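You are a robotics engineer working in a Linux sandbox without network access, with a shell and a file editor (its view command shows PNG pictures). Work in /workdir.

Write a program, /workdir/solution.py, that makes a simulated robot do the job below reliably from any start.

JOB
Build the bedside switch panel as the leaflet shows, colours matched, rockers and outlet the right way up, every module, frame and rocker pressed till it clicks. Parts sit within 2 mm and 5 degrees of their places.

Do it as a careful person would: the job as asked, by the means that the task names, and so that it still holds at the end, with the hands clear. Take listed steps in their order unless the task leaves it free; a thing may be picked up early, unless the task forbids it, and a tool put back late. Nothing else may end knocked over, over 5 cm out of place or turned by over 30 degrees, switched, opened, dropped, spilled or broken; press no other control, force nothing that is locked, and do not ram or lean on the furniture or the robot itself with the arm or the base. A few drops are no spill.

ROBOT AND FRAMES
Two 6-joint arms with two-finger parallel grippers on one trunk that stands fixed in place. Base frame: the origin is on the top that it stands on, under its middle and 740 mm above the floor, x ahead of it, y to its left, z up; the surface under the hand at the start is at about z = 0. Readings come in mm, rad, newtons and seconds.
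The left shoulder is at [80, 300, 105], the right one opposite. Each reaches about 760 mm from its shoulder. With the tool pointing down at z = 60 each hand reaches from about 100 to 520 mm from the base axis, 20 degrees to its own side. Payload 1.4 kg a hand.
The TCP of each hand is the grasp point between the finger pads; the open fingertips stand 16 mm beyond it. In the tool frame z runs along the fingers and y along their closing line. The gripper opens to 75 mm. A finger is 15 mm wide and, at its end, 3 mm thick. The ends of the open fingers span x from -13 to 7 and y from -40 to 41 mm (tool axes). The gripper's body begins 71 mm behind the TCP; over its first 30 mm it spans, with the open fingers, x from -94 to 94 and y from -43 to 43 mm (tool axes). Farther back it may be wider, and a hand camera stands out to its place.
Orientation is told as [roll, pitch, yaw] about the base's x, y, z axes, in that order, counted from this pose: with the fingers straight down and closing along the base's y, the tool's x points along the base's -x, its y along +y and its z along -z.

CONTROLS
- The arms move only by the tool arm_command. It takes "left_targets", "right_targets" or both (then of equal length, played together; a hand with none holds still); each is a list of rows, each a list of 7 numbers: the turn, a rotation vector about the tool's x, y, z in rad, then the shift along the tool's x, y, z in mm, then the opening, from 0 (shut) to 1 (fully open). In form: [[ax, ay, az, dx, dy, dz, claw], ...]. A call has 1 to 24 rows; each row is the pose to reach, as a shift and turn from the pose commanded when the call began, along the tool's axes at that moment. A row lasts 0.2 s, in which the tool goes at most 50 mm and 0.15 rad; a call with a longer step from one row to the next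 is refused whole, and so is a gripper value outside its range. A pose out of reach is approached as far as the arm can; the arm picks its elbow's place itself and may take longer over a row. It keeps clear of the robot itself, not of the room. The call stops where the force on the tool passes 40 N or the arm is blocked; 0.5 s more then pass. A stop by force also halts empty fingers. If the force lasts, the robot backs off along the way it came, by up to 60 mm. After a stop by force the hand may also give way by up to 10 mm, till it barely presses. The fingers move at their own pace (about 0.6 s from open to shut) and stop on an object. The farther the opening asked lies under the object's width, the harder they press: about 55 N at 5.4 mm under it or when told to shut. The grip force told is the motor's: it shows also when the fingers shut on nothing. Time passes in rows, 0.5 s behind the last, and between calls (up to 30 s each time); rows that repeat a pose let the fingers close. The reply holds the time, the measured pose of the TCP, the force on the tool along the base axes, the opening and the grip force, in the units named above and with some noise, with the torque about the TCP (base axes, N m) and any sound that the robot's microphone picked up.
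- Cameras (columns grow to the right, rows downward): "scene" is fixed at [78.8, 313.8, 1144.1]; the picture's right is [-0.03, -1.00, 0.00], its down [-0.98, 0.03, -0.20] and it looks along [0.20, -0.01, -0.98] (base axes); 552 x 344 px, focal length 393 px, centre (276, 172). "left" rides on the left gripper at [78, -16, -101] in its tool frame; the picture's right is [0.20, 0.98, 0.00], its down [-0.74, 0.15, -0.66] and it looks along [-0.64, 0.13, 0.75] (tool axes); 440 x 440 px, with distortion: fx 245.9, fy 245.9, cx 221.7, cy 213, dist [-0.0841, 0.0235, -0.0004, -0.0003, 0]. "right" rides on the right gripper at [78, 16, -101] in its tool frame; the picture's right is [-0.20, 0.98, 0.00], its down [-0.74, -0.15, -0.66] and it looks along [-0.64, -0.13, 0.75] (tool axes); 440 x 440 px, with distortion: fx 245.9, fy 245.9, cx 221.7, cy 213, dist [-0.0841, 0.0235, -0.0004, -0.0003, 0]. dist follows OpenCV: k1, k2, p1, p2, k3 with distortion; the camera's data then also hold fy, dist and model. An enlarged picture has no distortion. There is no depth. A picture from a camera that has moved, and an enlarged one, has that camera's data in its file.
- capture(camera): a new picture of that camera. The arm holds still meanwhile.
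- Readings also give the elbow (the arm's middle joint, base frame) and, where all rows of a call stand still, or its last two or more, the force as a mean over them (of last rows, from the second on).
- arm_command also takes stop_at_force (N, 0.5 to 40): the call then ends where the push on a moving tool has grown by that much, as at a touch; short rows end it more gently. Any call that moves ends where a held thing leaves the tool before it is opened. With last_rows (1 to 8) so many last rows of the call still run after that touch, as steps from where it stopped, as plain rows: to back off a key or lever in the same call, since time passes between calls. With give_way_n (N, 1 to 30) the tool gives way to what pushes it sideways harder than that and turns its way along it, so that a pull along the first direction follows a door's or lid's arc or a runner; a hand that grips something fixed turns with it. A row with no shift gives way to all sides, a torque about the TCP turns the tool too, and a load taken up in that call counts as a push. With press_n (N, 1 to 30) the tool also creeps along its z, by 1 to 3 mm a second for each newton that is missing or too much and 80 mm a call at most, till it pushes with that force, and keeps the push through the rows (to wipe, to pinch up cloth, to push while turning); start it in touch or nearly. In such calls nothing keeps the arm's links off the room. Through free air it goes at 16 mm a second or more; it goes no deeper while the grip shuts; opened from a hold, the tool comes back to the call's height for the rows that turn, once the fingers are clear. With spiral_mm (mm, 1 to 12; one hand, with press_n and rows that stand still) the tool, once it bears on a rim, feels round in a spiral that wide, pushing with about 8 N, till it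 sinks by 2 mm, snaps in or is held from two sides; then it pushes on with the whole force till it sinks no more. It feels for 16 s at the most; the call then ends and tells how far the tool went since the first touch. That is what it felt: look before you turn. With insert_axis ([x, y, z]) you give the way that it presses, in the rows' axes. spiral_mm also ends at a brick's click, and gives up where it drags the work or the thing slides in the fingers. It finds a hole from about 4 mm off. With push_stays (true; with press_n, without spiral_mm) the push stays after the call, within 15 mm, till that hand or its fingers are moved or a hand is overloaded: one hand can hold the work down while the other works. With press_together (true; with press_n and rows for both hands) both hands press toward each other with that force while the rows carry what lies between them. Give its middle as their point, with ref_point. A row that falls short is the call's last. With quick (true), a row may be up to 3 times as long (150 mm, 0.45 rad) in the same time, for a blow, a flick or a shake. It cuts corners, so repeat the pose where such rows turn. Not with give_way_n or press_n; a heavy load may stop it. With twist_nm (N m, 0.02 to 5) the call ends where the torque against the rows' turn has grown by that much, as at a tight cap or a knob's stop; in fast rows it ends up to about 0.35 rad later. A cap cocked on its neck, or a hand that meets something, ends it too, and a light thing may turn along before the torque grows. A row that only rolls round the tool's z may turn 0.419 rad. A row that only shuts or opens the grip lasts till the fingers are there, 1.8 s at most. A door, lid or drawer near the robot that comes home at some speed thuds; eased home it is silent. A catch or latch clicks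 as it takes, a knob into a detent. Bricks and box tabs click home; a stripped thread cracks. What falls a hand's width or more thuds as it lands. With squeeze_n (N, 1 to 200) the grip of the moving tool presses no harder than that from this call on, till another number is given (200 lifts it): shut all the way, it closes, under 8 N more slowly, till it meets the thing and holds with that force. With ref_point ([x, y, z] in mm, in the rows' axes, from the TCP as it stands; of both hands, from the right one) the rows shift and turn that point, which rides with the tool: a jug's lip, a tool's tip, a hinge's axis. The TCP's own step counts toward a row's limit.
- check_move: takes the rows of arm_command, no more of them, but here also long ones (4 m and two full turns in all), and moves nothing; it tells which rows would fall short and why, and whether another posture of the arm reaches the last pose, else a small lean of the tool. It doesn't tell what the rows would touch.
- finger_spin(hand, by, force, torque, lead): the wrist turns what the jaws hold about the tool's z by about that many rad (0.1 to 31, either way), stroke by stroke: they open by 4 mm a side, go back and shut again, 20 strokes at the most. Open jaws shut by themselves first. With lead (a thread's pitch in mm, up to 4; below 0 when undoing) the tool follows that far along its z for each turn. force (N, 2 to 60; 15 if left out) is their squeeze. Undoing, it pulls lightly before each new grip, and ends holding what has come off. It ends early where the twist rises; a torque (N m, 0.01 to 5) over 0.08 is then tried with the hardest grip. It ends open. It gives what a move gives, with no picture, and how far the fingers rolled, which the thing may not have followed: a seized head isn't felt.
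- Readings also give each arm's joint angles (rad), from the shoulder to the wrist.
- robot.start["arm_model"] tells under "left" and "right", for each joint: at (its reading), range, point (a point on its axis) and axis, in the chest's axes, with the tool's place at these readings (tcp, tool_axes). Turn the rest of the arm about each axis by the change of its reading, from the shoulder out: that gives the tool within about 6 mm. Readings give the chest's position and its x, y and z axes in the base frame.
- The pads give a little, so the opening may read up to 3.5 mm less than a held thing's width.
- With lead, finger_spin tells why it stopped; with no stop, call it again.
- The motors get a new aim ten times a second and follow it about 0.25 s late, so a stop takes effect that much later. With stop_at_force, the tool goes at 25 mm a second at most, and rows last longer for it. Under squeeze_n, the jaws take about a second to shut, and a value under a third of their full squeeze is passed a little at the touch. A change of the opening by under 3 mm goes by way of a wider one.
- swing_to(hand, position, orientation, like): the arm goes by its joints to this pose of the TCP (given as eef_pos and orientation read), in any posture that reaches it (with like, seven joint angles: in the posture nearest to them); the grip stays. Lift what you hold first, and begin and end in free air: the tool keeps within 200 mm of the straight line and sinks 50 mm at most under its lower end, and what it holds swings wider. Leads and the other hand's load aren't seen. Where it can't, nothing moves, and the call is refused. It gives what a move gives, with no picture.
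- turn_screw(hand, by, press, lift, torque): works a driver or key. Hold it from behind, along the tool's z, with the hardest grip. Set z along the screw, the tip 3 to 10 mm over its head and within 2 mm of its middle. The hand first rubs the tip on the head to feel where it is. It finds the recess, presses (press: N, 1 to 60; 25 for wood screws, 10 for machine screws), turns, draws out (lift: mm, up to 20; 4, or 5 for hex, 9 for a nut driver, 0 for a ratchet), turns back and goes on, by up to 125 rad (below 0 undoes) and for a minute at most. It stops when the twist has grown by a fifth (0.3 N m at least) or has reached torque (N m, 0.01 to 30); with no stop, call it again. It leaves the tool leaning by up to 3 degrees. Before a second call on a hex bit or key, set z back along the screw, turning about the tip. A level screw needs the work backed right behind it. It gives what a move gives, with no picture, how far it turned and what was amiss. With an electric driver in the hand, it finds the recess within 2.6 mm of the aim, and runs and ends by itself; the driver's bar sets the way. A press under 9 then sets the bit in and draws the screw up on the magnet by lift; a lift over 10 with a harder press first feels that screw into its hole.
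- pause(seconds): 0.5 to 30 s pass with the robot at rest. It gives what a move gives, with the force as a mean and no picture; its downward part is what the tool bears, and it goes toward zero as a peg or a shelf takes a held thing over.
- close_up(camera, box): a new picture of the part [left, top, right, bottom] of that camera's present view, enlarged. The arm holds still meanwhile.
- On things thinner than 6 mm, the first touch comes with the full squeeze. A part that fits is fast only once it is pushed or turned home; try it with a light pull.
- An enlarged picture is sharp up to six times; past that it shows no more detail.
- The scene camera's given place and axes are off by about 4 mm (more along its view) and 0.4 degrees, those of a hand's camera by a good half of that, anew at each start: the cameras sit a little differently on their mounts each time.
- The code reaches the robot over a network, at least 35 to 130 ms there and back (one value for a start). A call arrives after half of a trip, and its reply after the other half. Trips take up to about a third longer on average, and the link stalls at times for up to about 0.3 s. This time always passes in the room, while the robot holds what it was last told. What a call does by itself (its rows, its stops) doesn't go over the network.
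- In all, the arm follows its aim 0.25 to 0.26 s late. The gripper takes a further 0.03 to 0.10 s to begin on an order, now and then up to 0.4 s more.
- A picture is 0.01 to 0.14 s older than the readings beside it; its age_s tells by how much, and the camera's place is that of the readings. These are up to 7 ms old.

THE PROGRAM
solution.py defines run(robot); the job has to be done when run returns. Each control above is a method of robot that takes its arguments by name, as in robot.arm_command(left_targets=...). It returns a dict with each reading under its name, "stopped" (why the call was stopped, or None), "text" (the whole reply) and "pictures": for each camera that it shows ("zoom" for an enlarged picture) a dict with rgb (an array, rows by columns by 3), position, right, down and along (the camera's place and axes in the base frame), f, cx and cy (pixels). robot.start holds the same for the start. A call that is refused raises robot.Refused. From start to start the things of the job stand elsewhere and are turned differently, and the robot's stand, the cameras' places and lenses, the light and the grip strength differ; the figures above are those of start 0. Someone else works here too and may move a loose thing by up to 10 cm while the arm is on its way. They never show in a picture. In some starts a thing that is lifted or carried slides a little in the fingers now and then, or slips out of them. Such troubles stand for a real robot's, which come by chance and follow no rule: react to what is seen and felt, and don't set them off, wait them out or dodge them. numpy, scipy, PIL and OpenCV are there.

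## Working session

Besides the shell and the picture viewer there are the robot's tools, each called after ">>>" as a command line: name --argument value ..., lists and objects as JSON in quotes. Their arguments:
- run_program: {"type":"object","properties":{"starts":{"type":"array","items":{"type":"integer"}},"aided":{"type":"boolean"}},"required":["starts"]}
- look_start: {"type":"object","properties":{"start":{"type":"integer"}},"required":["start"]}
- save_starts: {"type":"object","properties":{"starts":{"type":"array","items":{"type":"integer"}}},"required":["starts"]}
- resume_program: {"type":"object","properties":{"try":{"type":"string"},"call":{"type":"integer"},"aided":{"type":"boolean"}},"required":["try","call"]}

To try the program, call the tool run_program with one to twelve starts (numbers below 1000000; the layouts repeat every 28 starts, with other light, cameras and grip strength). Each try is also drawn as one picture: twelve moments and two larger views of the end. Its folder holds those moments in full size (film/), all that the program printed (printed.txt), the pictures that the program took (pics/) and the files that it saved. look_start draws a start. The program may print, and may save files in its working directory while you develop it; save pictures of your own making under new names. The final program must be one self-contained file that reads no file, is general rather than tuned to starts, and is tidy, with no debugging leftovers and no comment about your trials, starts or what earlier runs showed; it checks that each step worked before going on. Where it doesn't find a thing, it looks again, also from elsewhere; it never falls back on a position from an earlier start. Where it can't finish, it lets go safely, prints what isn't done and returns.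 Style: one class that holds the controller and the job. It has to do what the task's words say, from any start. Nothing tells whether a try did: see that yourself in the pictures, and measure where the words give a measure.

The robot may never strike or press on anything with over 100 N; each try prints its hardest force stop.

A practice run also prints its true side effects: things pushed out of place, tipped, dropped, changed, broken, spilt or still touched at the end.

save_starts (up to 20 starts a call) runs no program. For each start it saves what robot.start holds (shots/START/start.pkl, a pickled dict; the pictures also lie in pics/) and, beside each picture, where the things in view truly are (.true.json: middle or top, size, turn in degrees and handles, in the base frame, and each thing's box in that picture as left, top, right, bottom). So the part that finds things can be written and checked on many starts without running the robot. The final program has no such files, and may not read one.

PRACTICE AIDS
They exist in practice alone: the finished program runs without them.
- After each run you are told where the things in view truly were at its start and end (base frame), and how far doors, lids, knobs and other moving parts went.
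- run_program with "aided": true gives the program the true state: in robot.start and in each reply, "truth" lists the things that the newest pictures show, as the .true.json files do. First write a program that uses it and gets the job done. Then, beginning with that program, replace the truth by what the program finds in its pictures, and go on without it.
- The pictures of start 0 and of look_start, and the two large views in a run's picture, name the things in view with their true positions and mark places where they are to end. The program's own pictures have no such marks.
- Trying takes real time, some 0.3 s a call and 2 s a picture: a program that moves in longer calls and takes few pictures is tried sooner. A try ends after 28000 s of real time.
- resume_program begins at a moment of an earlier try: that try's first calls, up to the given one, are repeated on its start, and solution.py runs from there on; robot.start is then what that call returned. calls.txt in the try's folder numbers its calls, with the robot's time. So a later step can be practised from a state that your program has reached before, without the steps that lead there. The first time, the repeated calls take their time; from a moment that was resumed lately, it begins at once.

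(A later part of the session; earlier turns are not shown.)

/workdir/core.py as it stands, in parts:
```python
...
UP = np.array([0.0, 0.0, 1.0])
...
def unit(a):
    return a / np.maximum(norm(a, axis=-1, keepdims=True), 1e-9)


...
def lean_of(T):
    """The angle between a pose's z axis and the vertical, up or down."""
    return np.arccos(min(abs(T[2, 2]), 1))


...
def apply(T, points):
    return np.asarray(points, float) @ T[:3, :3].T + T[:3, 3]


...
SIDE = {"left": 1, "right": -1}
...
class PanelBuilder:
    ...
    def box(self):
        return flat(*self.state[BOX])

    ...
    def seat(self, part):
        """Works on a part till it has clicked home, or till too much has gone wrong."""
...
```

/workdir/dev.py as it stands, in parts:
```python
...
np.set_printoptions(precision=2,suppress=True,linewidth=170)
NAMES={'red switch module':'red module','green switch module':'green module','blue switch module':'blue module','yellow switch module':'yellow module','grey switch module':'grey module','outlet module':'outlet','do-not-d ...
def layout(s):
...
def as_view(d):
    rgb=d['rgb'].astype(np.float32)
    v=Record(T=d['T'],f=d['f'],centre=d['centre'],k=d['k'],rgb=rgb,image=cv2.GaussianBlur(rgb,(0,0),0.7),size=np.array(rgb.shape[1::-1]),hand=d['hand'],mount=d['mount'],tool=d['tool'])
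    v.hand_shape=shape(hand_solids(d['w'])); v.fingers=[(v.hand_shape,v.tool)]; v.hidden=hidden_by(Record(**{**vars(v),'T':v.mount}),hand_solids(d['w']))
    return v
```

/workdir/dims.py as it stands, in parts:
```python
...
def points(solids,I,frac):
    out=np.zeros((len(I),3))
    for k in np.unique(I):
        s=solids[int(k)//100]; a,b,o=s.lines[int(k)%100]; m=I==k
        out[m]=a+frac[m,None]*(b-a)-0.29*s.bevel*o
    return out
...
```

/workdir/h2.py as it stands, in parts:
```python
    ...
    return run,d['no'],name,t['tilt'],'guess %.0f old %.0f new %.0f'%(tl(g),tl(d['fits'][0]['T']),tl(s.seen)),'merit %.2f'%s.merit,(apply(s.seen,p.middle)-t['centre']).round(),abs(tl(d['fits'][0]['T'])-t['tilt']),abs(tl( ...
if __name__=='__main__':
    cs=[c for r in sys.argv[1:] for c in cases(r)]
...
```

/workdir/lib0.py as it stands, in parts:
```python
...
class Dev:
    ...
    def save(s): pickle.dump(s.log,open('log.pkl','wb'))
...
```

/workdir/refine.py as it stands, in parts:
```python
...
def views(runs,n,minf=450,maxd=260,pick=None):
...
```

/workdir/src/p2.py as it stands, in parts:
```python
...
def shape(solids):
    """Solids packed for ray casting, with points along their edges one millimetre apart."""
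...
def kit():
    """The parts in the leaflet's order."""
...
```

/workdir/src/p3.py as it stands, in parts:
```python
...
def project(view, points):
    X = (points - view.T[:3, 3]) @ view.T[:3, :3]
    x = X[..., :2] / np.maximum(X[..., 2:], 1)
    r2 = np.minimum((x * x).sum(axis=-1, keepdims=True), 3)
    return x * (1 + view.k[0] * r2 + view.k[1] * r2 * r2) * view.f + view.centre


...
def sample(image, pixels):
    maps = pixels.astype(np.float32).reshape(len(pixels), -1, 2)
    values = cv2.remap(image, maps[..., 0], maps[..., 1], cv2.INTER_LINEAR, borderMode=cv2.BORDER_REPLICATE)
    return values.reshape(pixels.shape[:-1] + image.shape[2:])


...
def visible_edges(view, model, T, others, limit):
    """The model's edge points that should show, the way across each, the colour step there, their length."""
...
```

View /workdir/v/o.png

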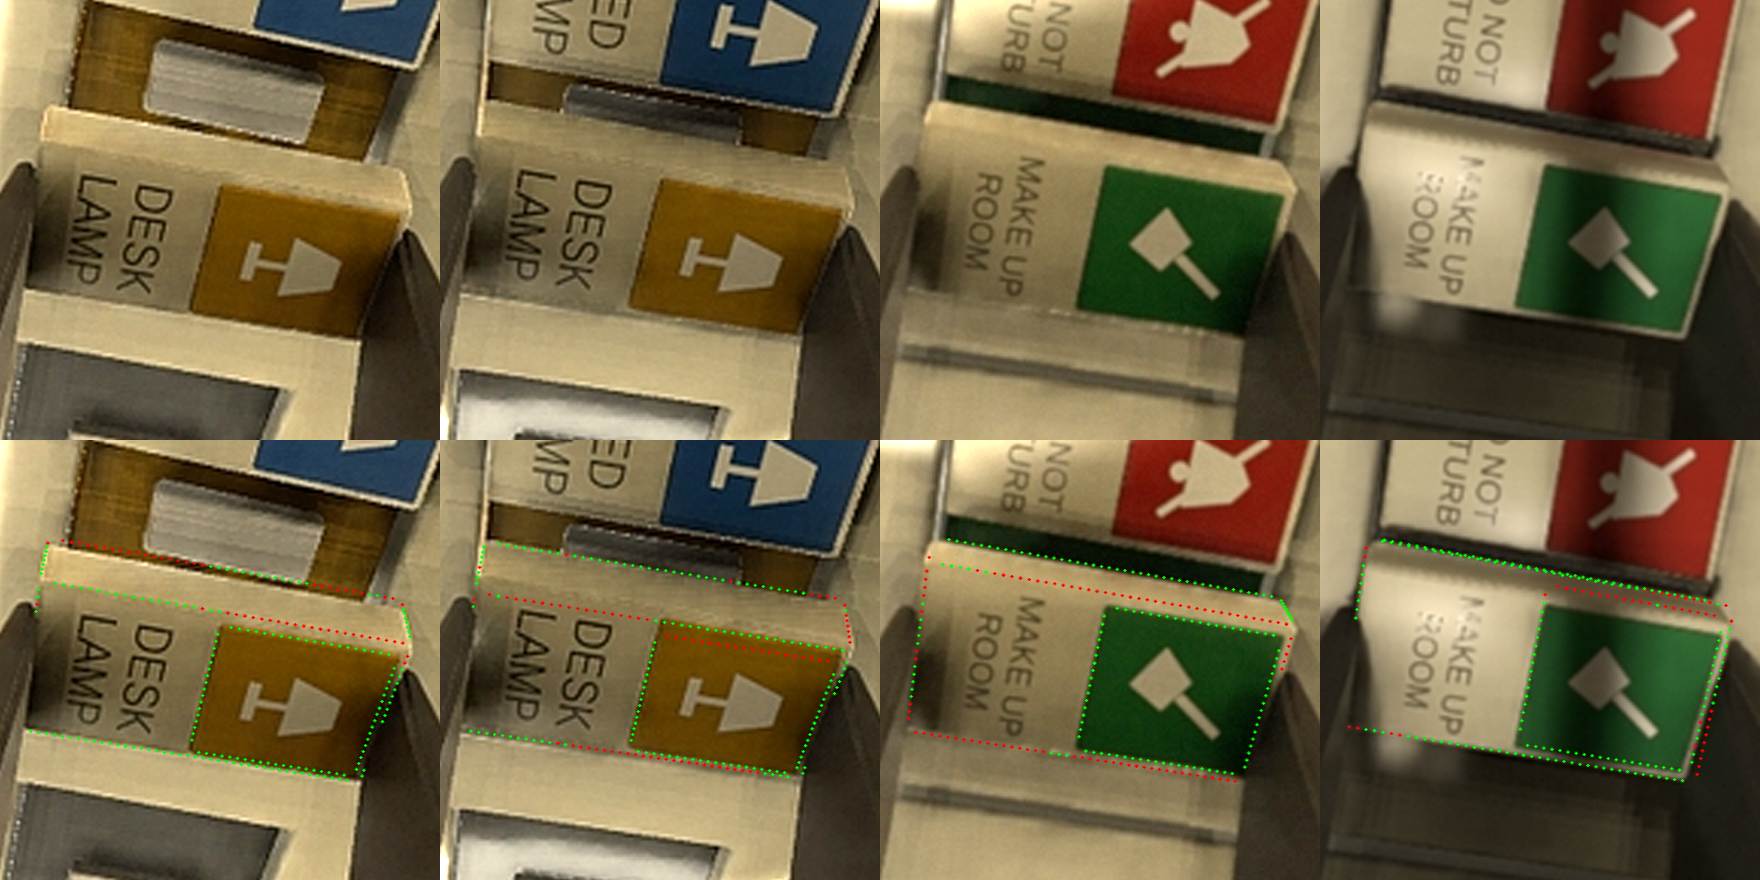

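```bash
cd /workdir && cat > a.py <<'E'
import glob,re,numpy as np
T=[]
for f in sorted(glob.glob('runs/02[356]*/dev.txt')):
    fits=[];prev=None;name=''
    for l in open(f):
        m=re.match(r'\s*(\d+)\s+\d+ +(.*)',l)
        if not m: continue
        t=m[2]
        if t.startswith('take'): name=t[5:]; prev=None
        if t.startswith('look'): fits=[]; v=t.split()[1]
        k=re.match(r'fit v\d+ n(\d+) score (\S+)',t)
        if k: fits.append(float(k[2]))
        if t.startswith('held off') and fits:
            if max(fits[1:])>fits[0]+0.05: print(f[5:16],v,name,'first' if prev is None else 'later','%.2f %.2f'%(fits[0],max(fits[1:])),prev and prev[8:],'->',t[8:])
            T.append((name.split()[-1] if 'frame' not in name else 'frame',fits[0])); prev=t
for k in ('module','outlet','frame','rocker'): print(k,np.percentile([s for n,s in T if n==k],[0,1,5,25,50,75]))
E
python3 a.py | cut -c1-150
```

```text
023_start35 v84 red rocker first 0.63 0.69 None ->  [-2.3  0.7  2.8] [-1.5 -6.3 -1. ]
023_start35 v89 red rocker later 0.51 0.58  [-1.3 -0.1  3.9] [-0.1 -0.5 -0.2] ->  [-0.8 -0.3  3.5] [-0.1  5.  -0.6]
023_start35 v93 green rocker first 0.43 0.52 None ->  [-0.9  0.4  1.9] [-0.7  6.8 -1.4]
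023_start35 v96 green rocker first 0.41 0.52 None ->  [ 0.5  0.  -0.7] [-0.3  5.3 -1.5]
023_start35 v105 blue rocker later 0.44 0.55  [-1.2  0.2 -0.2] [ 0.5 -0.5 -0.9] ->  [-0.8 -0.1 -4.9] [  0.4 -29.7  -0.7]
023_start35 v110 blue rocker later 0.50 0.58  [-1.5 -0.3 -3.6] [  0.2 -29.7  -0.3] ->  [ 1.2 -0.3 -2. ] [2.2 3.  0.2]
023_start35 v111 blue rocker later 0.46 0.53  [ 1.2 -0.3 -2. ] [2.2 3.  0.2] ->  [-0.2 -0.  -0.4] [ 0.8  7.7 -1.1]
023_start35 v114 yellow rocker first 0.41 0.53 None ->  [-2.1  0.1  0.7] [-1.   5.4 -1. ]
023_start36 v100 red rocker first 0.45 0.57 None ->  [ 0.1 -0.1  0.3] [-1.4  6.4 -1. ]
023_start36 v108 green rocker first 0.43 0.54 None ->  [1.1 0.1 0.2] [-1.2  7.2 -0.6]
023_start36 v118 blue rocker later 0.47 0.55  [-1.5  0.   1.8] [ 0.1 -0.3 -0.3] ->  [-0.1 -0.2  0.7] [ 0.1  8.  -0.7]
023_start37 v92 green rocker later 0.45 0.51  [-2.9  0.5  0.4] [ 0.2  0.2 -0.3] ->  [-2.3  0.6  0.6] [ 0.1  0.4 -0.5]
023_start37 v99 blue rocker first 0.45 0.52 None ->  [-0.3  0.4  2.3] [-1.6  6.3 -0.5]
023_start37 v101 blue rocker later 0.54 0.60  [-0.2  0.2  2.2] [-1.8  6.4 -0.5] ->  [0.2 0.3 2.1] [-2.   6.5 -0.5]
023_start37 v104 yellow rocker first 0.44 0.53 None ->  [0.1 0.4 1. ] [-0.9  5.3 -1. ]
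023_start37 v121 yellow rocker later 0.49 0.55  [-1.9 -0.3  0.6] [-0.1 -0.4  0.1] ->  [-1.6  0.1  1. ] [-0.2 -0.1  0. ]
023_start38 v87 red rocker first 0.41 0.54 None ->  [-1.5  0.1 -0.4] [-0.4  5.5 -0.6]
023_start38 v100 blue rocker first 0.41 0.50 None ->  [-0.2  0.4  0.3] [ 0.5  7.9 -1.2]
023_start38 v105 yellow rocker later 0.46 0.52  [-1.1  1.7  0.7] [-0.5  0.   1. ] ->  [-2.4  2.7  1. ] [-0.8  0.3  1.1]
023_start39 v92 red rocker later 0.50 0.57  [-2.   0.7  1.9] [-0.6 -1.6  0.4] ->  [-0.9  0.6  2.1] [-1.6  5.  -0.4]
023_start39 v106 yellow rocker first 0.43 0.55 None ->  [-1.6  0.2  0.2] [-1.1  5.8 -0.8]
023_start39 v110 yellow rocker later 0.43 0.53  [-1.5  0.4  1. ] [-1.3  6.5 -1. ] ->  [-1.1 -0.2 -4.4] [ -0.6 -28.4   0.1]
023_start39 v111 yellow rocker later 0.47 0.59  [-1.1 -0.2 -4.4] [ -0.6 -28.4   0.1] ->  [-0.4 -0.2 -0.5] [0.2 2.  0.3]
023_start39 v112 yellow rocker later 0.42 0.52  [-0.4 -0.2 -0.5] [0.2 2.  0.3] ->  [-1.4  0.2  0.9] [-0.9  7.3 -0.8]
023_start48 v78 red rocker first 0.51 0.62 None ->  [-2.  -0.8  1.3] [1.2 5.4 0.9]
023_start48 v81 red rocker first 0.44 0.57 None ->  [-2.1  0.1  1.6] [-0.9  6.  -1.2]
023_start48 v86 green rocker first 0.45 0.56 None ->  [-2.4 -0.3  1.1] [-1.2  4.7 -0.9]
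023_start50 v97 red rocker first 0.43 0.52 None ->  [0.8 0.6 0.7] [-0.4  6.3 -0.6]
023_start50 v107 green rocker later 0.44 0.54  [0.1 0.5 0.8] [ 0.1 -0.4 -0.5] ->  [0.7 0.9 0.9] [-0.1  8.6 -0.6]
023_start50 v114 blue rocker first 0.44 0.51 None ->  [0.7 0.7 0.4] [-0.5  7.7 -1.1]
023_start50 v120 yellow rocker first 0.49 0.61 None ->  [-2.9 -1.5  0. ] [  0.1 -28.9   0.7]
023_start50 v123 yellow rocker first 0.38 0.53 None ->  [-3.   0.7 -3.3] [ -1.  -30.5  -0.2]
023_start50 v127 yellow rocker later 0.49 0.56  [-3.7 -0.3  2.6] [0.3 2.1 0.4] ->  [-4.1  0.2  2.9] [0.2 5.2 1.2]
023_start50 v140 grey rocker later 0.48 0.60  [-0.1 -2.   0.7] [-0.1  0.4  1. ] ->  [-0.3  0.5  1.1] [0.8 3.6 1.3]
023_start54 v61 outlet first 0.47 0.57 None ->  [ 0.4 -0.1  0.6] [-0.7  2.2 -0.2]
023_start54 v90 red rocker first 0.46 0.55 None ->  [ 1.  -1.6  1.8] [0.9 5.7 0.8]
023_start54 v93 red rocker first 0.43 0.53 None ->  [-0.4 -0.4  2.3] [-0.4  6.5 -1.7]
023_start54 v103 green rocker first 0.46 0.56 None ->  [-0.9 -0.3 -2.9] [  0.2 -29.    0.6]
023_start54 v106 green rocker first 0.47 0.55 None ->  [-3.  -0.3  3.9] [ 1.3 -4.4  0.4]
023_start54 v119 blue rocker first 0.52 0.59 None ->  [-3.3 -1.9  4.5] [ 0.6 -3.6 -0.5]
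023_start54 v120 blue rocker later 0.47 0.55  [-3.3 -1.9  4.5] [ 0.6 -3.6 -0.5] ->  [ 0.  -2.   2.2] [ 1.8  5.6 -0.2]
023_start54 v122 blue rocker first 0.43 0.52 None ->  [-1.3 -0.2  2.8] [-1.8  6.3 -0.7]
023_start54 v125 blue rocker first 0.47 0.56 None ->  [-1.9  0.1  1.4] [-2.1  4.7 -1.1]
023_start54 v128 blue rocker later 0.56 0.65  [-2.5  0.3  3.1] [-2.2  0.9 -0.8] ->  [-2.5  0.2  2.3] [-2.  -1.4 -0.8]
023_start54 v134 yellow rocker later 0.48 0.55  [-1.3 -0.6 -1.1] [ 0.9  1.1 -0.2] ->  [-2.7 -0.4  0.6] [-0.2  5.8 -1.4]
023_start54 v137 grey rocker first 0.53 0.63 None ->  [ 0.3 -1.8  1.2] [0.4 6.2 0.3]
025_start40 v99 red rocker first 0.45 0.58 None ->  [-0.8  0.5  1. ] [-1.7  6.  -0.5]
025_start40 v103 green rocker first 0.46 0.58 None ->  [-1.4  0.6  1.4] [-0.9  5.8 -1. ]
025_start40 v108 blue rocker first 0.46 0.59 None ->  [-1.4 -0.2  0.4] [1.3 5.7 0.6]
025_start40 v111 blue rocker first 0.49 0.55 None ->  [-2.3  0.9  3.7] [-1.4  4.6 -1.1]
025_start40 v113 blue rocker later 0.50 0.56  [-2.8  1.   4.2] [-1.5  5.6 -0.9] ->  [-3.7  0.6  5.5] [-1.5 -1.1 -0.7]
025_start40 v116 yellow rocker first 0.52 0.64 None ->  [-3.  -0.5  3.6] [ 0.6 -3.7 -0.2]
025_start40 v119 yellow rocker first 0.42 0.53 None ->  [-1.4  1.   2.8] [-0.5  6.  -0.9]
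025_start41 v88 red rocker later 0.47 0.54  [-0.3  0.   1.3] [-0.6  3.5 -0.3] ->  [-0.3  0.4  1.4] [-1.2  7.  -1.3]
025_start41 v99 blue rocker first 0.45 0.56 None ->  [-0.3  0.8  3. ] [-1.3  6.2 -1.4]
025_start41 v105 yellow rocker later 0.55 0.63  [ 1.1 -0.3 -3.1] [-0.8  0.1 -0.7] ->  [ 2.   0.1 -4.6] [-0.5 -6.8 -0.2]
025_start41 v111 grey rocker first 0.51 0.58 None ->  [-11.2   0.5   7.5] [-0.3 -1.2  0.3]
025_start42 v96 yellow module first 0.13 0.52 None ->  [ 3.   7.2 -2.4] [-1.9  6.6 14.6]
025_start42 v170 red rocker later 0.37 0.51  [ 1.5 -0.3 -0. ] [ 0.1  0.1 -0.4] ->  [ 2.  -0.1  0.8] [-0.1  6.4 -0.1]
025_start42 v179 red rocker later 0.48 0.54  [ 2.3  0.7 -1.9] [-0.6  3.2  0.3] ->  [ 3.2 -0.2 -3.7] [-2.4  2.9 -1.8]
025_start42 v182 red rocker later 0.38 0.53  [ 1.4  0.1 -1.6] [-0.6 -0.4  1.1] ->  [-4.6 -0.3 10.6] [-1.  14.7  0.4]
025_start42 v183 red rocker later 0.37 0.56  [-4.6 -0.3 10.6] [-1.  14.7  0.4] ->  [-8.7  0.7 12.3] [-2.   3.3  0.7]
025_start42 v191 red rocker first 0.29 0.53 None ->  [-3.6  0.3  2. ] [-1.7 20.8 -0.2]
025_start42 v194 red rocker first 0.52 0.58 None ->  [-0.1 -0.3  1.9] [-0.  -1.3 -0.1]
025_start42 v195 red rocker later 0.38 0.46  [-0.1 -0.3  1.9] [-0.  -1.3 -0.1] ->  [ 0.9 -0.3  2.5] [-0.9  7.8 -1.8]
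025_start42 v200 green rocker first 0.44 0.54 None ->  [ 0.1 -0.5  1.2] [ 0.   7.1 -0.6]
025_start42 v205 green rocker later 0.44 0.63  [-4.8 -0.   0.7] [-0.2  4.3 -0.5] ->  [-12.   -0.5  12.5] [-0.8  3.8 -0.8]
025_start42 v209 green rocker first 0.39 0.50 None ->  [-5.9  1.8  9. ] [-1.2  7.  -0.5]
025_start42 v214 green rocker later 0.42 0.48  [-3.  -1.6 -1. ] [ 0.1 -0.3 -0.1] ->  [-4.7 -0.3 -1.3] [ 0.6 -0.4 -0.4]
025_start42 v217 green rocker first 0.47 0.56 None ->  [-0.1 -0.4  1.3] [ 0.1  6.7 -1. ]
025_start42 v222 blue rocker first 0.14 0.56 None ->  [ 0.6 -2.4 -1.3] [-6.5 -7.8 29.2]
025_start42 v226 blue rocker first 0.59 0.65 None ->  [ 3.1 -1.1 -0.2] [-0.5  1.4  0.8]
025_start42 v229 blue rocker first 0.43 0.51 None ->  [ 0.  -0.4  1.3] [-0.7  7.5 -1.8]
025_start42 v242 yellow rocker later 0.45 0.51  [ 1.6 -0.5  2.4] [0.1 1.6 0.6] ->  [ 0.1 -0.5  3.4] [1.1 4.8 0.4]
025_start42 v250 yellow rocker first 0.27 0.51 None ->  [ 7.6 -0.1  0.4] [-1.4 31.2 -0.8]
025_start43 v92 frame 2 first 0.21 0.62 None ->  [0.8 3.2 9.9] [-10.9  -0.5   0.2]
025_start43 v134 red rocker first 0.44 0.57 None ->  [ 1.2 -0.1  1.7] [-0.8  5.8 -1.1]
025_start43 v140 green rocker first 0.39 0.51 None ->  [-0.9 -0.1  1.2] [-1.1  6.2 -1.1]
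025_start43 v157 green rocker first 0.62 0.69 None ->  [-0.2 -0.3  0.9] [-0.   1.5  0.1]
025_start43 v158 green rocker later 0.51 0.58  [-0.2 -0.3  0.9] [-0.   1.5  0.1] ->  [-0.6  0.4  2.9] [-1.1 -1.3 -0.4]
025_start43 v163 green rocker first 0.61 0.68 None ->  [ 6.4 -0.6 -7.3] [ 0.8 -0.3  0.1]
025_start43 v166 green rocker first 0.43 0.53 None ->  [-1.2  0.5  1.1] [-1.8  5.1 -1.3]
025_start43 v172 yellow rocker first 0.53 0.60 None ->  [-2.8  1.3  5.8] [-1.2 -3.  -1. ]
025_start43 v185 grey rocker first 0.71 0.78 None ->  [ 1.8 -0.2  1.8] [ 2.2 -6.6  0.8]
025_start43 v189 grey rocker later 0.65 0.71  [ 1.8  0.5 -0.2] [-0.1 -0.6  0.1] ->  [-2.3  0.3  7.8] [-0.6 -0.8  0.5]
025_start44 v77 yellow module first 0.50 0.56 None ->  [-1.9 -0.6  0.5] [ 0.2  0.3 -0.5]
025_start45 v41 yellow module first 0.56 0.72 None ->  [ 3.3 -0.8 -0.8] [ 1.   4.2 -0.7]
025_start45 v128 blue rocker first 0.45 0.56 None ->  [-0.4 -0.1  2.6] [-1.3  6.5  0.3]
025_start45 v133 yellow rocker first 0.44 0.56 None ->  [-2.9  1.6  2.6] [1.9 3.9 0.5]
025_start45 v137 yellow rocker first 0.39 0.53 None ->  [-0.4  0.9  0.8] [1.1 5.3 0.6]
025_start47 v42 green module first 0.20 0.58 None ->  [-2.3 -5.7  0.6] [ 5.6 -0.  12.3]
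025_start47 v66 yellow module first 0.28 0.39 None ->  [-4.9 -1.9  5.5] [-1.1 15.8 10.6]
025_start47 v136 red rocker first 0.45 0.55 None ->  [-1.8  0.8  0.9] [-1.   6.4 -1.3]
025_start47 v144 green rocker first 0.41 0.56 None ->  [-1.4  0.4 -1.2] [-0.5  6.9 -1.5]
025_start47 v150 blue rocker first 0.44 0.52 None ->  [-1.4 -0.6  3.2] [1.8 6.6 0.4]
025_start47 v157 blue rocker later 0.46 0.54  [-0.5  1.4  0.2] [ 1.   0.5 -0.2] ->  [-2.5  0.5  3.4] [2.2 4.1 0.3]
025_start47 v166 yellow rocker first 0.41 0.52 None ->  [-5.3  0.5  7.1] [-0.3 -3.9 -0.1]
025_start47 v169 yellow rocker first 0.45 0.55 None ->  [-1.   0.3  1.5] [-1.3  6.8 -0.8]
025_start47 v174 grey rocker first 0.27 0.55 None ->  [-19.5   1.4  13.4] [-0.2  1.6  0.9]
025_start48 v85 red rocker later 0.43 0.58  [-0.8 -0.5  2.1] [ 0.2 -0.2  0.3] ->  [-0.7 -1.9  2.5] [1.6 5.4 0.6]
025_start48 v87 red rocker first 0.45 0.58 None ->  [-1.8  0.   1.2] [-0.7  5.6 -1.2]
025_start48 v92 green rocker first 0.47 0.59 None ->  [-1.7  0.1  1.8] [-0.7  5.1 -0.9]
025_start48 v97 blue rocker first 0.23 0.70 None ->  [10.6 -0.7  2.2] [ 0.4 -2.1 -0.9]
025_start48 v123 yellow rocker first 0.55 0.63 None ->  [-3.7  0.5  4.9] [-0.4 -3.3 -0.3]
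025_start48 v127 yellow rocker later 0.43 0.56  [ 0.6 -0.2  0.5] [ 0.  -0.2 -0.3] ->  [-0.2  0.1  1. ] [-1.   7.2 -1. ]
025_start48 v128 yellow rocker later 0.47 0.54  [-0.2  0.1  1. ] [-1.   7.2 -1. ] ->  [ 0.1 -0.8 -4.1] [ -0.5 -28.4  -0. ]
025_start48 v129 yellow rocker later 0.52 0.58  [ 0.1 -0.8 -4.1] [ -0.5 -28.4  -0. ] ->  [-0.5 -0.6 -3. ] [ -0.5 -28.   -0.1]
025_start49 v98 red rocker first 0.66 0.73 None ->  [-1.3  0.4  3.6] [-0.4 -6.  -0.3]
025_start49 v101 red rocker first 0.46 0.61 None ->  [-0.2  0.2  2. ] [-1.   6.3 -1. ]
025_start49 v106 green rocker first 0.46 0.57 None ->  [-1.5  0.1  1.9] [-0.5  5.6 -0.8]
025_start49 v126 blue rocker first 0.15 0.63 None ->  [-0.1  1.   0.5] [-6.6 -7.4 29.7]
025_start49 v133 blue rocker later 0.39 0.52  [1.6 0.9 1.4] [ 0.4 -0.5 -0.4] ->  [0.5 0.7 2.6] [0.6 2.7 0.5]
025_start49 v137 blue rocker later 0.43 0.49  [-0.9  0.3  1.4] [-0.1  0.1 -0.6] ->  [-0.3  0.4  1.6] [-0.4  8.7 -0.9]
025_start49 v147 yellow rocker first 0.44 0.50 None ->  [-0.5 -0.1  0.4] [-0.2  0.1  0.2]
025_start49 v148 yellow rocker later 0.44 0.52  [-0.5 -0.1  0.4] [-0.2  0.1  0.2] ->  [-0.9  0.2  1.4] [-0.1  7.3 -0.9]
025_start54 v113 red rocker first 0.46 0.56 None ->  [-1.  -2.   2.3] [0.8 5.6 0.7]
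025_start54 v116 red rocker first 0.50 0.57 None ->  [-3.8 -0.7 -1.4] [ -1.1 -30.3  -1.2]
025_start54 v119 red rocker first 0.50 0.57 None ->  [-3.8 -0.1  3.8] [ 0.5 -3.5  0.8]
025_start54 v126 green rocker later 0.43 0.52  [ 0.4 -0.4  1.3] [ 0.  -0.6 -0.2] ->  [ 2.  -1.5 -1.1] [ 1.8 -5.5  1.2]
025_start54 v131 blue rocker first 0.51 0.58 None ->  [-3.4 -1.3  3.8] [ 0.1 -2.4  0.7]
025_start54 v132 blue rocker later 0.49 0.56  [-3.4 -1.3  3.8] [ 0.1 -2.4  0.7] ->  [ 0.3 -1.2  0.5] [0.9 6.4 0.7]
025_start54 v134 blue rocker first 0.41 0.50 None ->  [-1.7 -0.3  3.6] [-1.9  6.3 -0.5]
025_start54 v137 blue rocker first 0.47 0.55 None ->  [-0.1  0.2  3.1] [-1.8  5.  -1.1]
025_start54 v141 blue rocker later 0.55 0.65  [-0.9 -0.1  4. ] [-1.9  1.6 -0.9] ->  [-1.4  0.   4. ] [-2.  -1.2 -0.9]
025_start54 v146 yellow rocker later 0.46 0.58  [ 0.  -0.5  0.1] [-0.3  3.  -0.3] ->  [ 0.6 -0.5  0.6] [-0.3  6.1 -1.2]
025_start54 v150 grey rocker first 0.52 0.62 None ->  [-0.4 -1.2  1.7] [0.5 5.8 0.5]
026_start56 v79 red rocker later 0.49 0.57  [-0.2 -0.2  2.3] [ 0.6  0.9 -0.3] ->  [-2.5 -0.2  3. ] [ 0.5 -5.3 -0.2]
026_start56 v80 red rocker later 0.46 0.56  [-2.5 -0.2  3. ] [ 0.5 -5.3 -0.2] ->  [-0.9 -0.5  2.5] [-0.2  4.4 -0.6]
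026_start56 v83 green rocker first 0.40 0.49 None ->  [ 1.  -0.1  3.8] [-0.5  7.2 -1.9]
026_start56 v96 blue rocker later 0.44 0.50  [-1.3 -0.7  0.1] [ 0.1 -0.7 -0.1] ->  [-1.  -0.6  0.3] [-0.   1.9 -0.4]
026_start56 v97 blue rocker later 0.48 0.55  [-1.  -0.6  0.3] [-0.   1.9 -0.4] ->  [-1.1 -0.2  0.7] [-0.2  7.6 -0.6]
026_start56 v105 yellow rocker first 0.47 0.57 None ->  [-0.3 -0.5  0.3] [-1.2  7.4 -1.7]
026_start57 v53 outlet later 0.35 0.61  [-0.9  0.1 -0.6] [-0.7 -0.3 -0.1] ->  [-1.  -1.7  9.8] [ 2.   1.2 -0.2]
026_start57 v92 green rocker later 0.47 0.54  [-1.   0.   1.4] [ 0.  -1.9 -0.2] ->  [-0.7 -0.5  0.5] [  1.6 -16.5   0.6]
026_start57 v98 blue rocker later 0.40 0.49  [-1.  -0.2  1.4] [ 0.1 -0.4 -0.3] ->  [-1.7  0.2  2.2] [-0.5  7.2 -0.9]
026_start57 v102 yellow rocker first 0.41 0.52 None ->  [-1.3 -0.2  1.8] [-0.6  5.1 -0.7]
026_start58 v81 red rocker first 0.44 0.56 None ->  [-0.7  0.2  1.7] [-1.   6.  -1.3]
026_start58 v88 green rocker later 0.46 0.53  [-0.3 -0.5  1. ] [ 0.7  1.3 -0.1] ->  [-1.2 -0.3  2.1] [ 0.4  4.3 -0.6]
026_start58 v92 blue rocker later 0.41 0.50  [-0.6 -0.2  2.5] [-0.1 -0.4 -0.8] ->  [-0.4  0.5  2.1] [-0.6  8.1 -1.2]
026_start59 v77 red rocker first 0.52 0.60 None ->  [-2.2  0.9  4.9] [-0.4 -2.9 -0.4]
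026_start59 v79 red rocker first 0.41 0.51 None ->  [-2.1 -0.4  1.7] [-0.6  4.7 -1.3]
026_start59 v83 red rocker later 0.56 0.62  [-2.2  0.   1.8] [-0.7  1.1 -1.1] ->  [-2.3  0.2  1.7] [-0.8  5.4 -1. ]
026_start59 v86 green rocker first 0.50 0.57 None ->  [-5.3  1.2  3.9] [-0.9 -3.5 -1.2]
026_start59 v88 green rocker first 0.42 0.52 None ->  [-0.3  0.2  2.1] [-1.5  6.8  0.1]
026_start59 v95 blue rocker first 0.43 0.51 None ->  [0.3 0.  2.3] [-2.2  7.  -0.7]
026_start59 v101 yellow rocker first 0.36 0.54 None ->  [-0.8 -0.5 -2.2] [ -1.4 -29.5  -0.3]
026_start59 v103 yellow rocker first 0.40 0.51 None ->  [-0.5 -0.4  1.9] [-0.4  5.  -1.2]
026_start60 v86 green rocker first 0.51 0.57 None ->  [-0.6  0.5  2.1] [-0.9  2.8 -0.2]
026_start60 v100 yellow rocker later 0.47 0.53  [-1.9  0.2  1.1] [-0.  -1.  -0.4] ->  [-1.6  0.   1.8] [ 0.1  0.1 -0.2]
026_start60 v103 grey rocker first 0.40 0.47 None ->  [-10.5  -0.2   4.6] [ 1.3  0.2 -0.8]
026_start62 v93 green rocker first 0.41 0.52 None ->  [-0.8  0.4  2. ] [ 0.   7.7 -1.6]
026_start62 v100 blue rocker first 0.47 0.55 None ->  [-3.6  0.7  5. ] [-0.5 -3.4 -0.5]
026_start62 v105 yellow rocker later 0.44 0.52  [-0.8 -0.3  2.1] [ 0.8  2.2 -0.3] ->  [-0.6 -0.1  3. ] [1.8 4.7 0.7]
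026_start62 v110 yellow rocker first 0.39 0.53 None ->  [ 2.4  0.4 -2.1] [-1.1  9.2 -0.6]
026_start63 v73 red rocker first 0.64 0.71 None ->  [-3.  -0.   0.8] [-1.4 -6.1 -1.3]
026_start63 v77 red rocker later 0.50 0.56  [ 0.2 -0.9  0.9] [ 0.1  0.5 -0.2] ->  [-2.  -1.1  3.9] [ 0.3 -1.4 -0.4]
026_start63 v82 red rocker first 0.50 0.60 None ->  [-2.9 -1.   5. ] [ 2.   6.  -0.1]
026_start63 v86 green rocker first 0.48 0.55 None ->  [-0.2 -0.   2.5] [-0.5  6.1 -1. ]
026_start63 v96 blue rocker later 0.41 0.53  [ 0.6 -0.1  0.3] [ 0.5  1.1 -0.8] ->  [ 0.1 -0.   0.9] [-0.2  6.9 -1.6]
026_start63 v100 yellow rocker first 0.46 0.54 None ->  [-2.8  0.2  1.8] [-1.1  5.6 -1.6]
026_start63 v103 yellow rocker later 0.42 0.50  [-2.7  0.   2.6] [-1.2  6.3 -1.9] ->  [-2.  -0.7 -3.7] [ -0.1 -28.4  -0.6]
026_start64 v80 red rocker first 0.48 0.61 None ->  [-0.9  0.2  1.7] [-1.6  6.1 -1.4]
026_start64 v87 green rocker first 0.51 0.58 None ->  [-1.4 -0.4  1.7] [-0.7  6.3 -1.3]
026_start64 v95 blue rocker later 0.46 0.55  [-0.8 -0.3  1.5] [ 0.1 -0.7 -0.6] ->  [-0.8  0.   1.5] [-0.2  7.  -1.4]
026_start64 v103 yellow rocker later 0.46 0.53  [-1.5  1.5  0.9] [-1.   1.5  1.4] ->  [-4.2  0.3  5.1] [1.6 4.3 1.1]
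026_start64 v109 yellow rocker later 0.46 0.53  [ 0.4 -0.4  0.6] [-0.1  0.4 -0.5] ->  [-0.1  0.2  1.1] [-1.3  6.7 -1.4]
026_start64 v111 yellow rocker later 0.46 0.52  [-0.1 -0.1  0.7] [-0.9  6.5 -1.7] ->  [ 0.  -0.8 -4. ] [  0.  -29.1   0.1]
026_start64 v114 yellow rocker later 0.49 0.55  [-1.9 -0.2  1.5] [-0.3 -0.  -0. ] ->  [-1.7 -0.6  0.9] [-0.   0.5 -0. ]
026_start64 v115 yellow rocker later 0.44 0.53  [-1.7 -0.6  0.9] [-0.   0.5 -0. ] ->  [-2.4  0.2  2. ] [-1.5  6.7 -1. ]
026_start64 v116 yellow rocker later 0.46 0.54  [-2.4  0.2  2. ] [-1.5  6.7 -1. ] ->  [-2.2 -0.9 -3.1] [ -1.  -29.6   0.4]
026_start64 v120 yellow rocker later 0.44 0.52  [-0.8 -0.7  1.6] [ 0.2  1.  -0.4] ->  [-2.1 -0.2  2.6] [-0.9  7.1 -1.4]
026_start65 v76 red rocker later 0.46 0.55  [-2.8 -0.4  2.7] [ 0.2 -0.9 -0.1] ->  [-2.1 -0.   3.2] [-0.7  4.9 -0.6]
026_start65 v82 green rocker later 0.45 0.51  [1.  0.6 1.2] [-0.1 -0.1 -0.6] ->  [ 1.3  0.  -0.8] [  0.5 -16.6  -0.3]
026_start65 v91 green rocker later 0.50 0.56  [-1.3 -0.2  2.3] [-0.3 -0.6  0.2] ->  [-1.2  0.   2.3] [-0.3 -0.6  0.1]
026_start65 v94 blue rocker later 0.41 0.49  [-0.1  0.1  1.1] [-0.  -0.4 -0.4] ->  [0.1 0.5 1.5] [-0.5  8.1 -1.1]
026_start65 v99 yellow rocker first 0.39 0.50 None ->  [-0.6  0.4  0.2] [-1.   5.1 -0.9]
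026_start65 v105 grey rocker later 0.41 0.56  [1.7 0.1 2.1] [-0.4  2.  -0.3] ->  [ 2.7 -0.2  1.4] [-0.3  3.6 -1. ]
026_start66 v85 red rocker first 0.41 0.53 None ->  [-0.9  0.6  1.9] [-0.5  6.  -1.2]
026_start66 v90 green rocker first 0.45 0.51 None ->  [-1.8  0.3  1.8] [-0.5  3.4 -0.4]
026_start66 v92 green rocker later 0.46 0.54  [-1.9 -0.3  2.5] [ 0.1  1.7 -0.2] ->  [-0.9 -0.2  1.8] [ 0.2  4.2 -0.7]
026_start66 v97 blue rocker first 0.42 0.51 None ->  [-3.7  0.3 -0.7] [ -0.1 -29.5  -0.1]
026_start66 v99 blue rocker first 0.44 0.58 None ->  [-1.5  0.5  3.1] [-0.9  6.  -0.7]
026_start66 v104 yellow rocker later 0.46 0.52  [-3.   0.8  0.2] [-0.4 -0.2  0.5] ->  [-3.   0.2 -0.3] [-0.8  0.2  0.7]
026_start66 v106 yellow rocker later 0.43 0.51  [-3.   0.3 -0.9] [-1.5 -0.4  1. ] ->  [-5.8 -0.8  3.5] [ 1.3  3.4 -0.2]
026_start66 v113 yellow rocker later 0.42 0.51  [-0.1  0.2  0.9] [-0.1  0.2  0.1] ->  [-0.9  0.2  2.4] [-1.1  6.1 -0.4]
026_start66 v116 yellow rocker later 0.44 0.50  [-0.7  0.4  2.2] [-1.1  5.9 -0.6] ->  [-0.4  0.5  1.3] [-0.6  5.6 -0.9]
module [0.13 0.45 0.52 0.58 0.62 0.65]
outlet [0.35  0.438 0.49  0.54  0.6   0.65 ]
frame [0.21 0.39 0.42 0.5  0.57 0.61]
rocker [0.14   0.3716 0.42   0.49   0.53   0.57  ]
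```

```bash
cd /workdir && cat > h4.py <<'E'
"""held narrow rockers right after the lift: rectified pictures"""
from dev import *
parts={p.name:p for p in kit()}
S=[]
for f in sorted(glob.glob('runs/02[36]_*')):
    V=pickle.load(open(f+'/views.pkl','rb')); prev=None
    for d in V:
        if d['load'] and 'rocker' in d['load'] and d['fits'] and d['fits'][0]['n']<1000:
            d=dict(d,run=f,first=prev is None or prev['load']!=d['load']); 
            if 'rgb' not in d: d['rgb']=cv2.imread(f+'/view%03d.png'%d['no'])[...,::-1]
            d['fits']=[{k:v for k,v in x.items() if k not in('pixels','found')} for x in d['fits']]
            S.append(d)
        prev=d
pickle.dump(S,open('/tmp/rock.pkl','wb')); print(len(S),sum(d['first'] for d in S))
E
export OMP_NUM_THREADS=1; python3 h4.py; cat > a.py <<'E'
from dev import *
parts={p.name:p for p in kit()}
S=pickle.load(open('/tmp/rock.pkl','rb')); ims=[]
for d in S:
    f=d['fits'][0]
    if not d['first'] or 'grey' in d['load'] or f['score']<.42: continue
    e=apply(inv(f['T']),d['T'][:3,3]); ang=np.degrees(np.arctan2(e[0],e[2]-10))
    ims.append((abs(ang),ang,d))
print(np.array(sorted(a for a,_,_ in ims)).round())
sel=[x for x in ims if 30<x[0]<40][::4][:6]; out=[]
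for _,ang,d in sel:
    f=d['fits'][0]; v=as_view(d); k=9; s=np.sign(ang)
    g=np.stack(np.meshgrid(s*np.arange(-26,26,1/k),s*np.arange(24,-17,-1/k),10),-1)[:,:,0][...,[1,0,2]]
    im=sample(v.rgb,project(v,apply(f['T'],g))); im=np.clip(im*230/np.percentile(im,99),0,255).astype(np.uint8)[...,::-1].copy()
    p=parts[d['load']]; idx=visible_edges(v,p.shape,f['T'],v.fingers,300)[0]; e=apply(inv(f['T']),d['T'][:3,3]); P=p.shape.points[idx]+p.shape.insets[idx]
    Q=e+(P-e)*((10-e[2])/(P[:,2]-e[2]))[:,None]
    for x,y,_ in Q[::2]: cv2.circle(im,(int((s*y+26)*k*4),int((24-s*x)*k*4)),4,(255,0,255),-1,cv2.LINE_AA,2)
    out.append(im)
cv2.imwrite('v/o.png',np.vstack([np.hstack(out[:3]),np.hstack(out[3:6])]))
E
python3 a.py
```

```text
515 144
[ 6.  6.  6.  6.  6.  7.  7.  7.  7.  7.  7.  7.  8.  8.  8.  8.  8.  8.  8.  9. 10. 10. 10. 11. 21. 21. 21. 22. 22. 24. 27. 33. 33. 33. 33. 33. 34. 34. 34. 34. 34. 34.
 34. 34. 34. 34. 34. 34. 34. 34. 34. 34. 34. 34. 34. 34. 34. 34. 34. 35. 35. 35. 35. 35. 35. 35. 35. 35. 35. 35. 35. 35. 35. 35. 35. 35. 35. 35. 36. 36. 36. 36. 36. 36.
 36. 37. 37. 37. 38. 38. 38. 38. 38. 38. 39. 39. 39. 48. 48. 48. 49. 49. 50. 50. 50. 50. 50. 57. 58. 68.]
```

View /workdir/v/o.png

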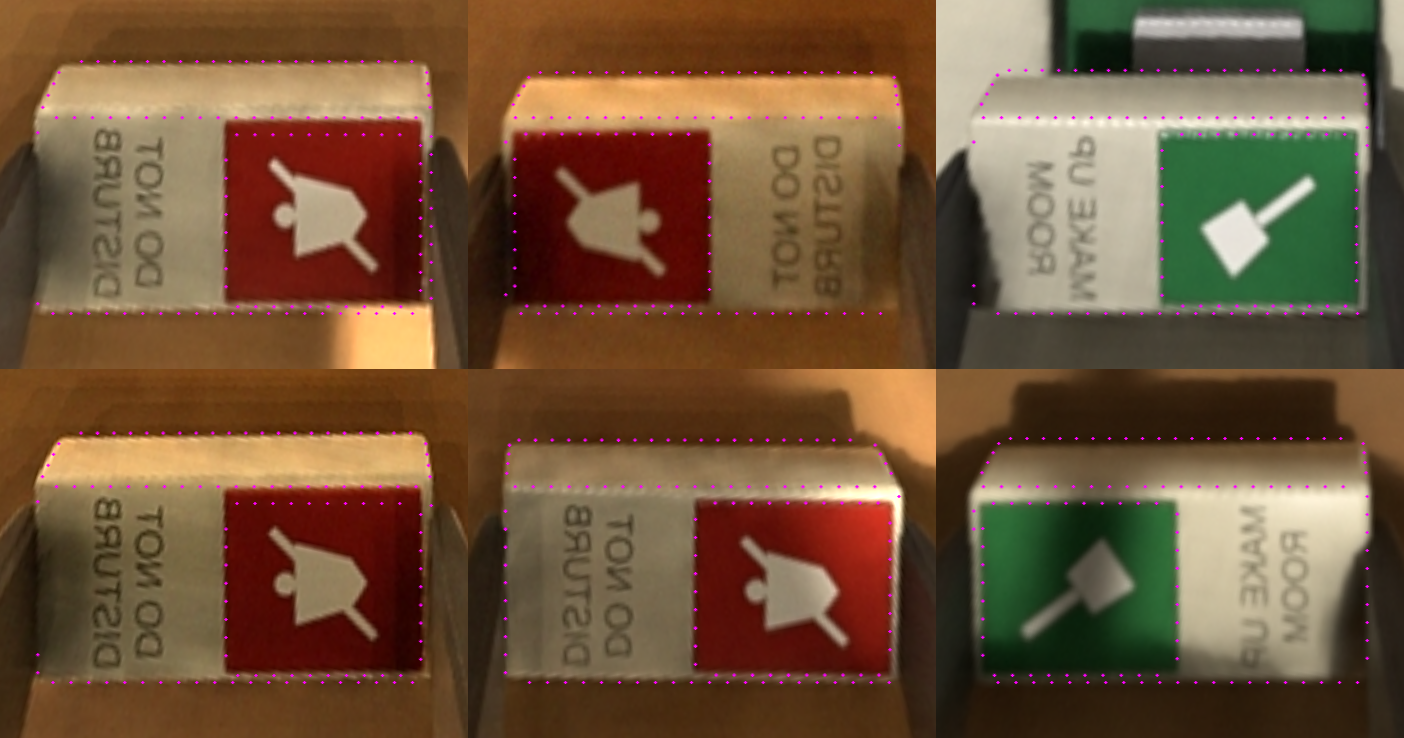

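```bash
cd /workdir && cat > a.py <<'E'
from dev import *
from scipy.ndimage import gaussian_filter1d as G
from scipy.optimize import least_squares
S=pickle.load(open('/tmp/rock.pkl','rb')); R=[]
def edge(p,xs,lo,hi,sign):
    g=sign*np.gradient(G(p,2)); m=(xs>lo)&(xs<hi); i=np.flatnonzero(m)[g[m].argmax()]
    return xs[i]+.05*(g[i-1]-g[i+1])/(g[i-1]-2*g[i]+g[i+1]-1e-12)
for d in S:
    f=d['fits'][0]
    if not d['first'] or f['score']<.4 or d['T'][2,3]>200 or d['fits'][0]['T'][2,3]>40: continue
    wide='grey' in d['load']; w=22.5 if wide else 11
    e=apply(inv(f['T']),d['T'][:3,3])
    if abs(e[1])>40 or wide: continue
    s=np.sign(e[0]); v=as_view(d); xs=np.arange(-w-5,w+30,.1); ys=np.arange(-26,26,.1)
    g=np.stack(np.meshgrid(s*xs,ys,10),-1)[:,:,0]; im=sample(v.rgb,project(v,apply(f['T'],g)))
    blue=im[...,2]; pat={'red':im[...,1],'green':im[...,0],'blue':im[...,0],'yellow':im[...,2]}[d['load'].split()[0]]
    Y=lambda a,b:(ys>a)&(ys<b)
    P=pat[Y(1,3.5)|Y(17,19)].mean(0); B=blue[Y(-17,-3)].mean(0)
    low=e[0]*s+(w-e[0]*s)*(10-e[2])/(0-e[2]) if e[0]*s>w else w
    r=[edge(B,xs,-w-2,-w+2.2,1),edge(P,xs,-w,-w+3.5,-1),edge(P,xs,w-3.5,w+1,1),edge(B,xs,low-2,low+2,-1)]
    X=(np.abs(xs)>6.5)&(np.abs(xs)<8); Q=pat[:,X].mean(1)
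    r+=[edge(Q,ys,-3,1.5,-1),edge(Q,ys,18.5,22,1)]
    R.append([np.degrees(np.arctan2(abs(e[0]),e[2]-10)),s,norm(e-[0,0,10]),low]+r)
R=np.array(R); np.save('/tmp/R.npy',R)
for lo,hi in((0,15),(15,30),(30,42),(42,55),(55,90)):
  for s in (1,-1):
    m=R[(R[:,0]>lo)&(R[:,0]<hi)&(R[:,1]==s)]
    if len(m):
        c=(m[:,5]+m[:,6])/2; A=np.c_[m[:,4:8]-c[:,None],c,m[:,8:]]
        print(len(m),s,'ang %.1f dist %.0f low %.2f'%tuple(np.median(m[:,[0,2,3]],0)),np.median(A,0),np.median(np.abs(A-np.median(A,0)),0))
E
export OMP_NUM_THREADS=1; python3 a.py
```

```text
3 1 ang 6.8 dist 140 low 11.37 [-10.51  -9.59   9.59  11.07  -0.2   -0.94  20.79] [0.22 0.01 0.01 0.59 0.02 0.2  0.14]
7 -1 ang 6.6 dist 138 low 11.31 [-10.47  -9.61   9.61  10.93  -0.12  -1.04  21.01] [0.08 0.01 0.01 0.06 0.06 0.09 0.24]
1 1 ang 21.6 dist 139 low 13.89 [-10.62  -9.5    9.5   13.5   -0.07  -0.89  20.88] [0. 0. 0. 0. 0. 0. 0.]
4 -1 ang 21.3 dist 138 low 13.80 [-10.55  -9.63   9.63  13.58  -0.11  -1.12  21.03] [0.02 0.03 0.03 0.13 0.02 0.02 0.01]
33 1 ang 34.9 dist 138 low 16.56 [-10.45  -9.71   9.71  15.98  -0.05  -1.14  20.81] [0.17 0.16 0.16 0.29 0.17 0.04 0.03]
35 -1 ang 34.6 dist 138 low 16.44 [-10.32  -9.66   9.66  15.8   -0.14  -0.91  21.08] [0.08 0.06 0.06 0.15 0.06 0.05 0.06]
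8 1 ang 49.2 dist 142 low 20.39 [-11.18 -10.21  10.21  18.91   0.8   -1.02  20.81] [0.06 0.05 0.05 0.28 0.06 0.07 0.08]
1 -1 ang 50.3 dist 138 low 20.68 [-11.24  -9.97   9.97  19.05   1.09  -0.85  20.78] [0. 0. 0. 0. 0. 0. 0.]
3 1 ang 57.8 dist 139 low 23.64 [-9.99 -9.7   9.7  26.07 -0.85 -0.86 21.02] [0.07 0.09 0.09 3.23 0.08 0.01 0.08]
```

```bash
cd /workdir && cat > h5.py <<'E'
"""line_up views: estimated against true offset of the held part from its seat (tool x = toward the camera)"""
from dev import *
parts={p.name:p for p in kit()}
def collect(pattern):
  out=[]
  for run in sorted(glob.glob(pattern)):
    V=pickle.load(open(run+'/views.pkl','rb')); end=V[-1]
    for d in V:
        if not d['load'] or not d['fits']: continue
        f=d['fits'][-1]
        if f['n']<9000 or abs(f['cov'][5,5]-1e-4)>1e-6 or run.endswith(('start67','start61')): continue
        p=parts[d['load']]; b0,b1=d['truth']['box'],end['truth']['box']
        if b0['centre']!=b1['centre'] or b0['yaw']!=b1['yaw']: continue
        near=apply(f['T'],p.seat[:3,3])
        if p.kind=='frame':
            t=min(d['frames'],key=lambda t:norm(t['centre']-near-[0,0,24])); e=min(end['frames'],key=lambda t:norm(t['centre']-near))
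        else: t=d['truth'][p.name]; e=end['truth'][p.name.replace('rocker','module')]
        if e['tilt'] or norm(np.array(e['centre'][:2])-near[:2])>8 or norm(np.array(t['centre'][:2])-near[:2])>10: continue
        true=np.array(t['centre'])-[*e['centre'][:2],p.seat[2,3]+p.size[2]/2]
        d=dict(d,run=run,true=true,tilt=t['tilt']); d['fits']=[{k:v for k,v in x.items() if k not in('pixels','found')} for x in d['fits']]; out.append(d)
  return out
def error(d,held,box):
    p=parts[d['load']]; est=apply(held,p.middle)-apply(box@p.seat,p.middle)
    x=unit(d['tool'][:3,0]*[1,1,0]); y=np.cross(x,UP)*SIDE[d['hand']]; err=est-d['true']
    return np.r_[err@x,err@y,err[2],np.degrees(lean_of(inv(box)@held)),d['tilt']]
def group(d):
    n=d['load']; return 'frame' if 'frame' in n else n if n in('outlet','grey module','grey rocker') else n.split()[1]
def report(S,E):
    E=np.array(E); g=np.array([group(d) for d in S])
    for k in sorted(set(g)): print('%-12s'%k,(g==k).sum(),'mean',E[g==k].mean(0),'sd',E[g==k].std(0)[:3],'rms xy %.2f'%np.sqrt((E[g==k][:,:2]**2).sum(1).mean()))
if __name__=='__main__':
    S=collect('runs/02[36]_*'); pickle.dump(S,open('/tmp/lineup.pkl','wb')); E=[]
    for d in S:
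        own=d['fits'][:-1]; held=max(own,key=lambda o:o['score']-0.06*(o is not own[0]))['T']; E.append(error(d,held,d['fits'][-1]['T']))
    report(S,E)
E
export OMP_NUM_THREADS=1; python3 h5.py
```

```text
frame        147 mean [ 0.05 -0.01 -0.22  0.28  0.74] sd [0.53 0.46 0.48] rms xy 0.71
grey module  38 mean [-0.62  0.05 -0.76  0.26  0.37] sd [0.42 0.38 0.63] rms xy 0.84
grey rocker  47 mean [-0.51  0.06 -1.14  0.75  2.09] sd [0.76 0.48 0.68] rms xy 1.03
module       181 mean [-0.45 -0.11 -0.81  0.44  0.54] sd [0.61 0.5  0.63] rms xy 0.92
outlet       34 mean [-0.65  0.1  -1.07  0.27  0.94] sd [0.58 0.54 0.48] rms xy 1.03
rocker       184 mean [-0.88  0.19 -1.76  2.17  5.94] sd [1.06 0.47 1.52] rms xy 1.47
```

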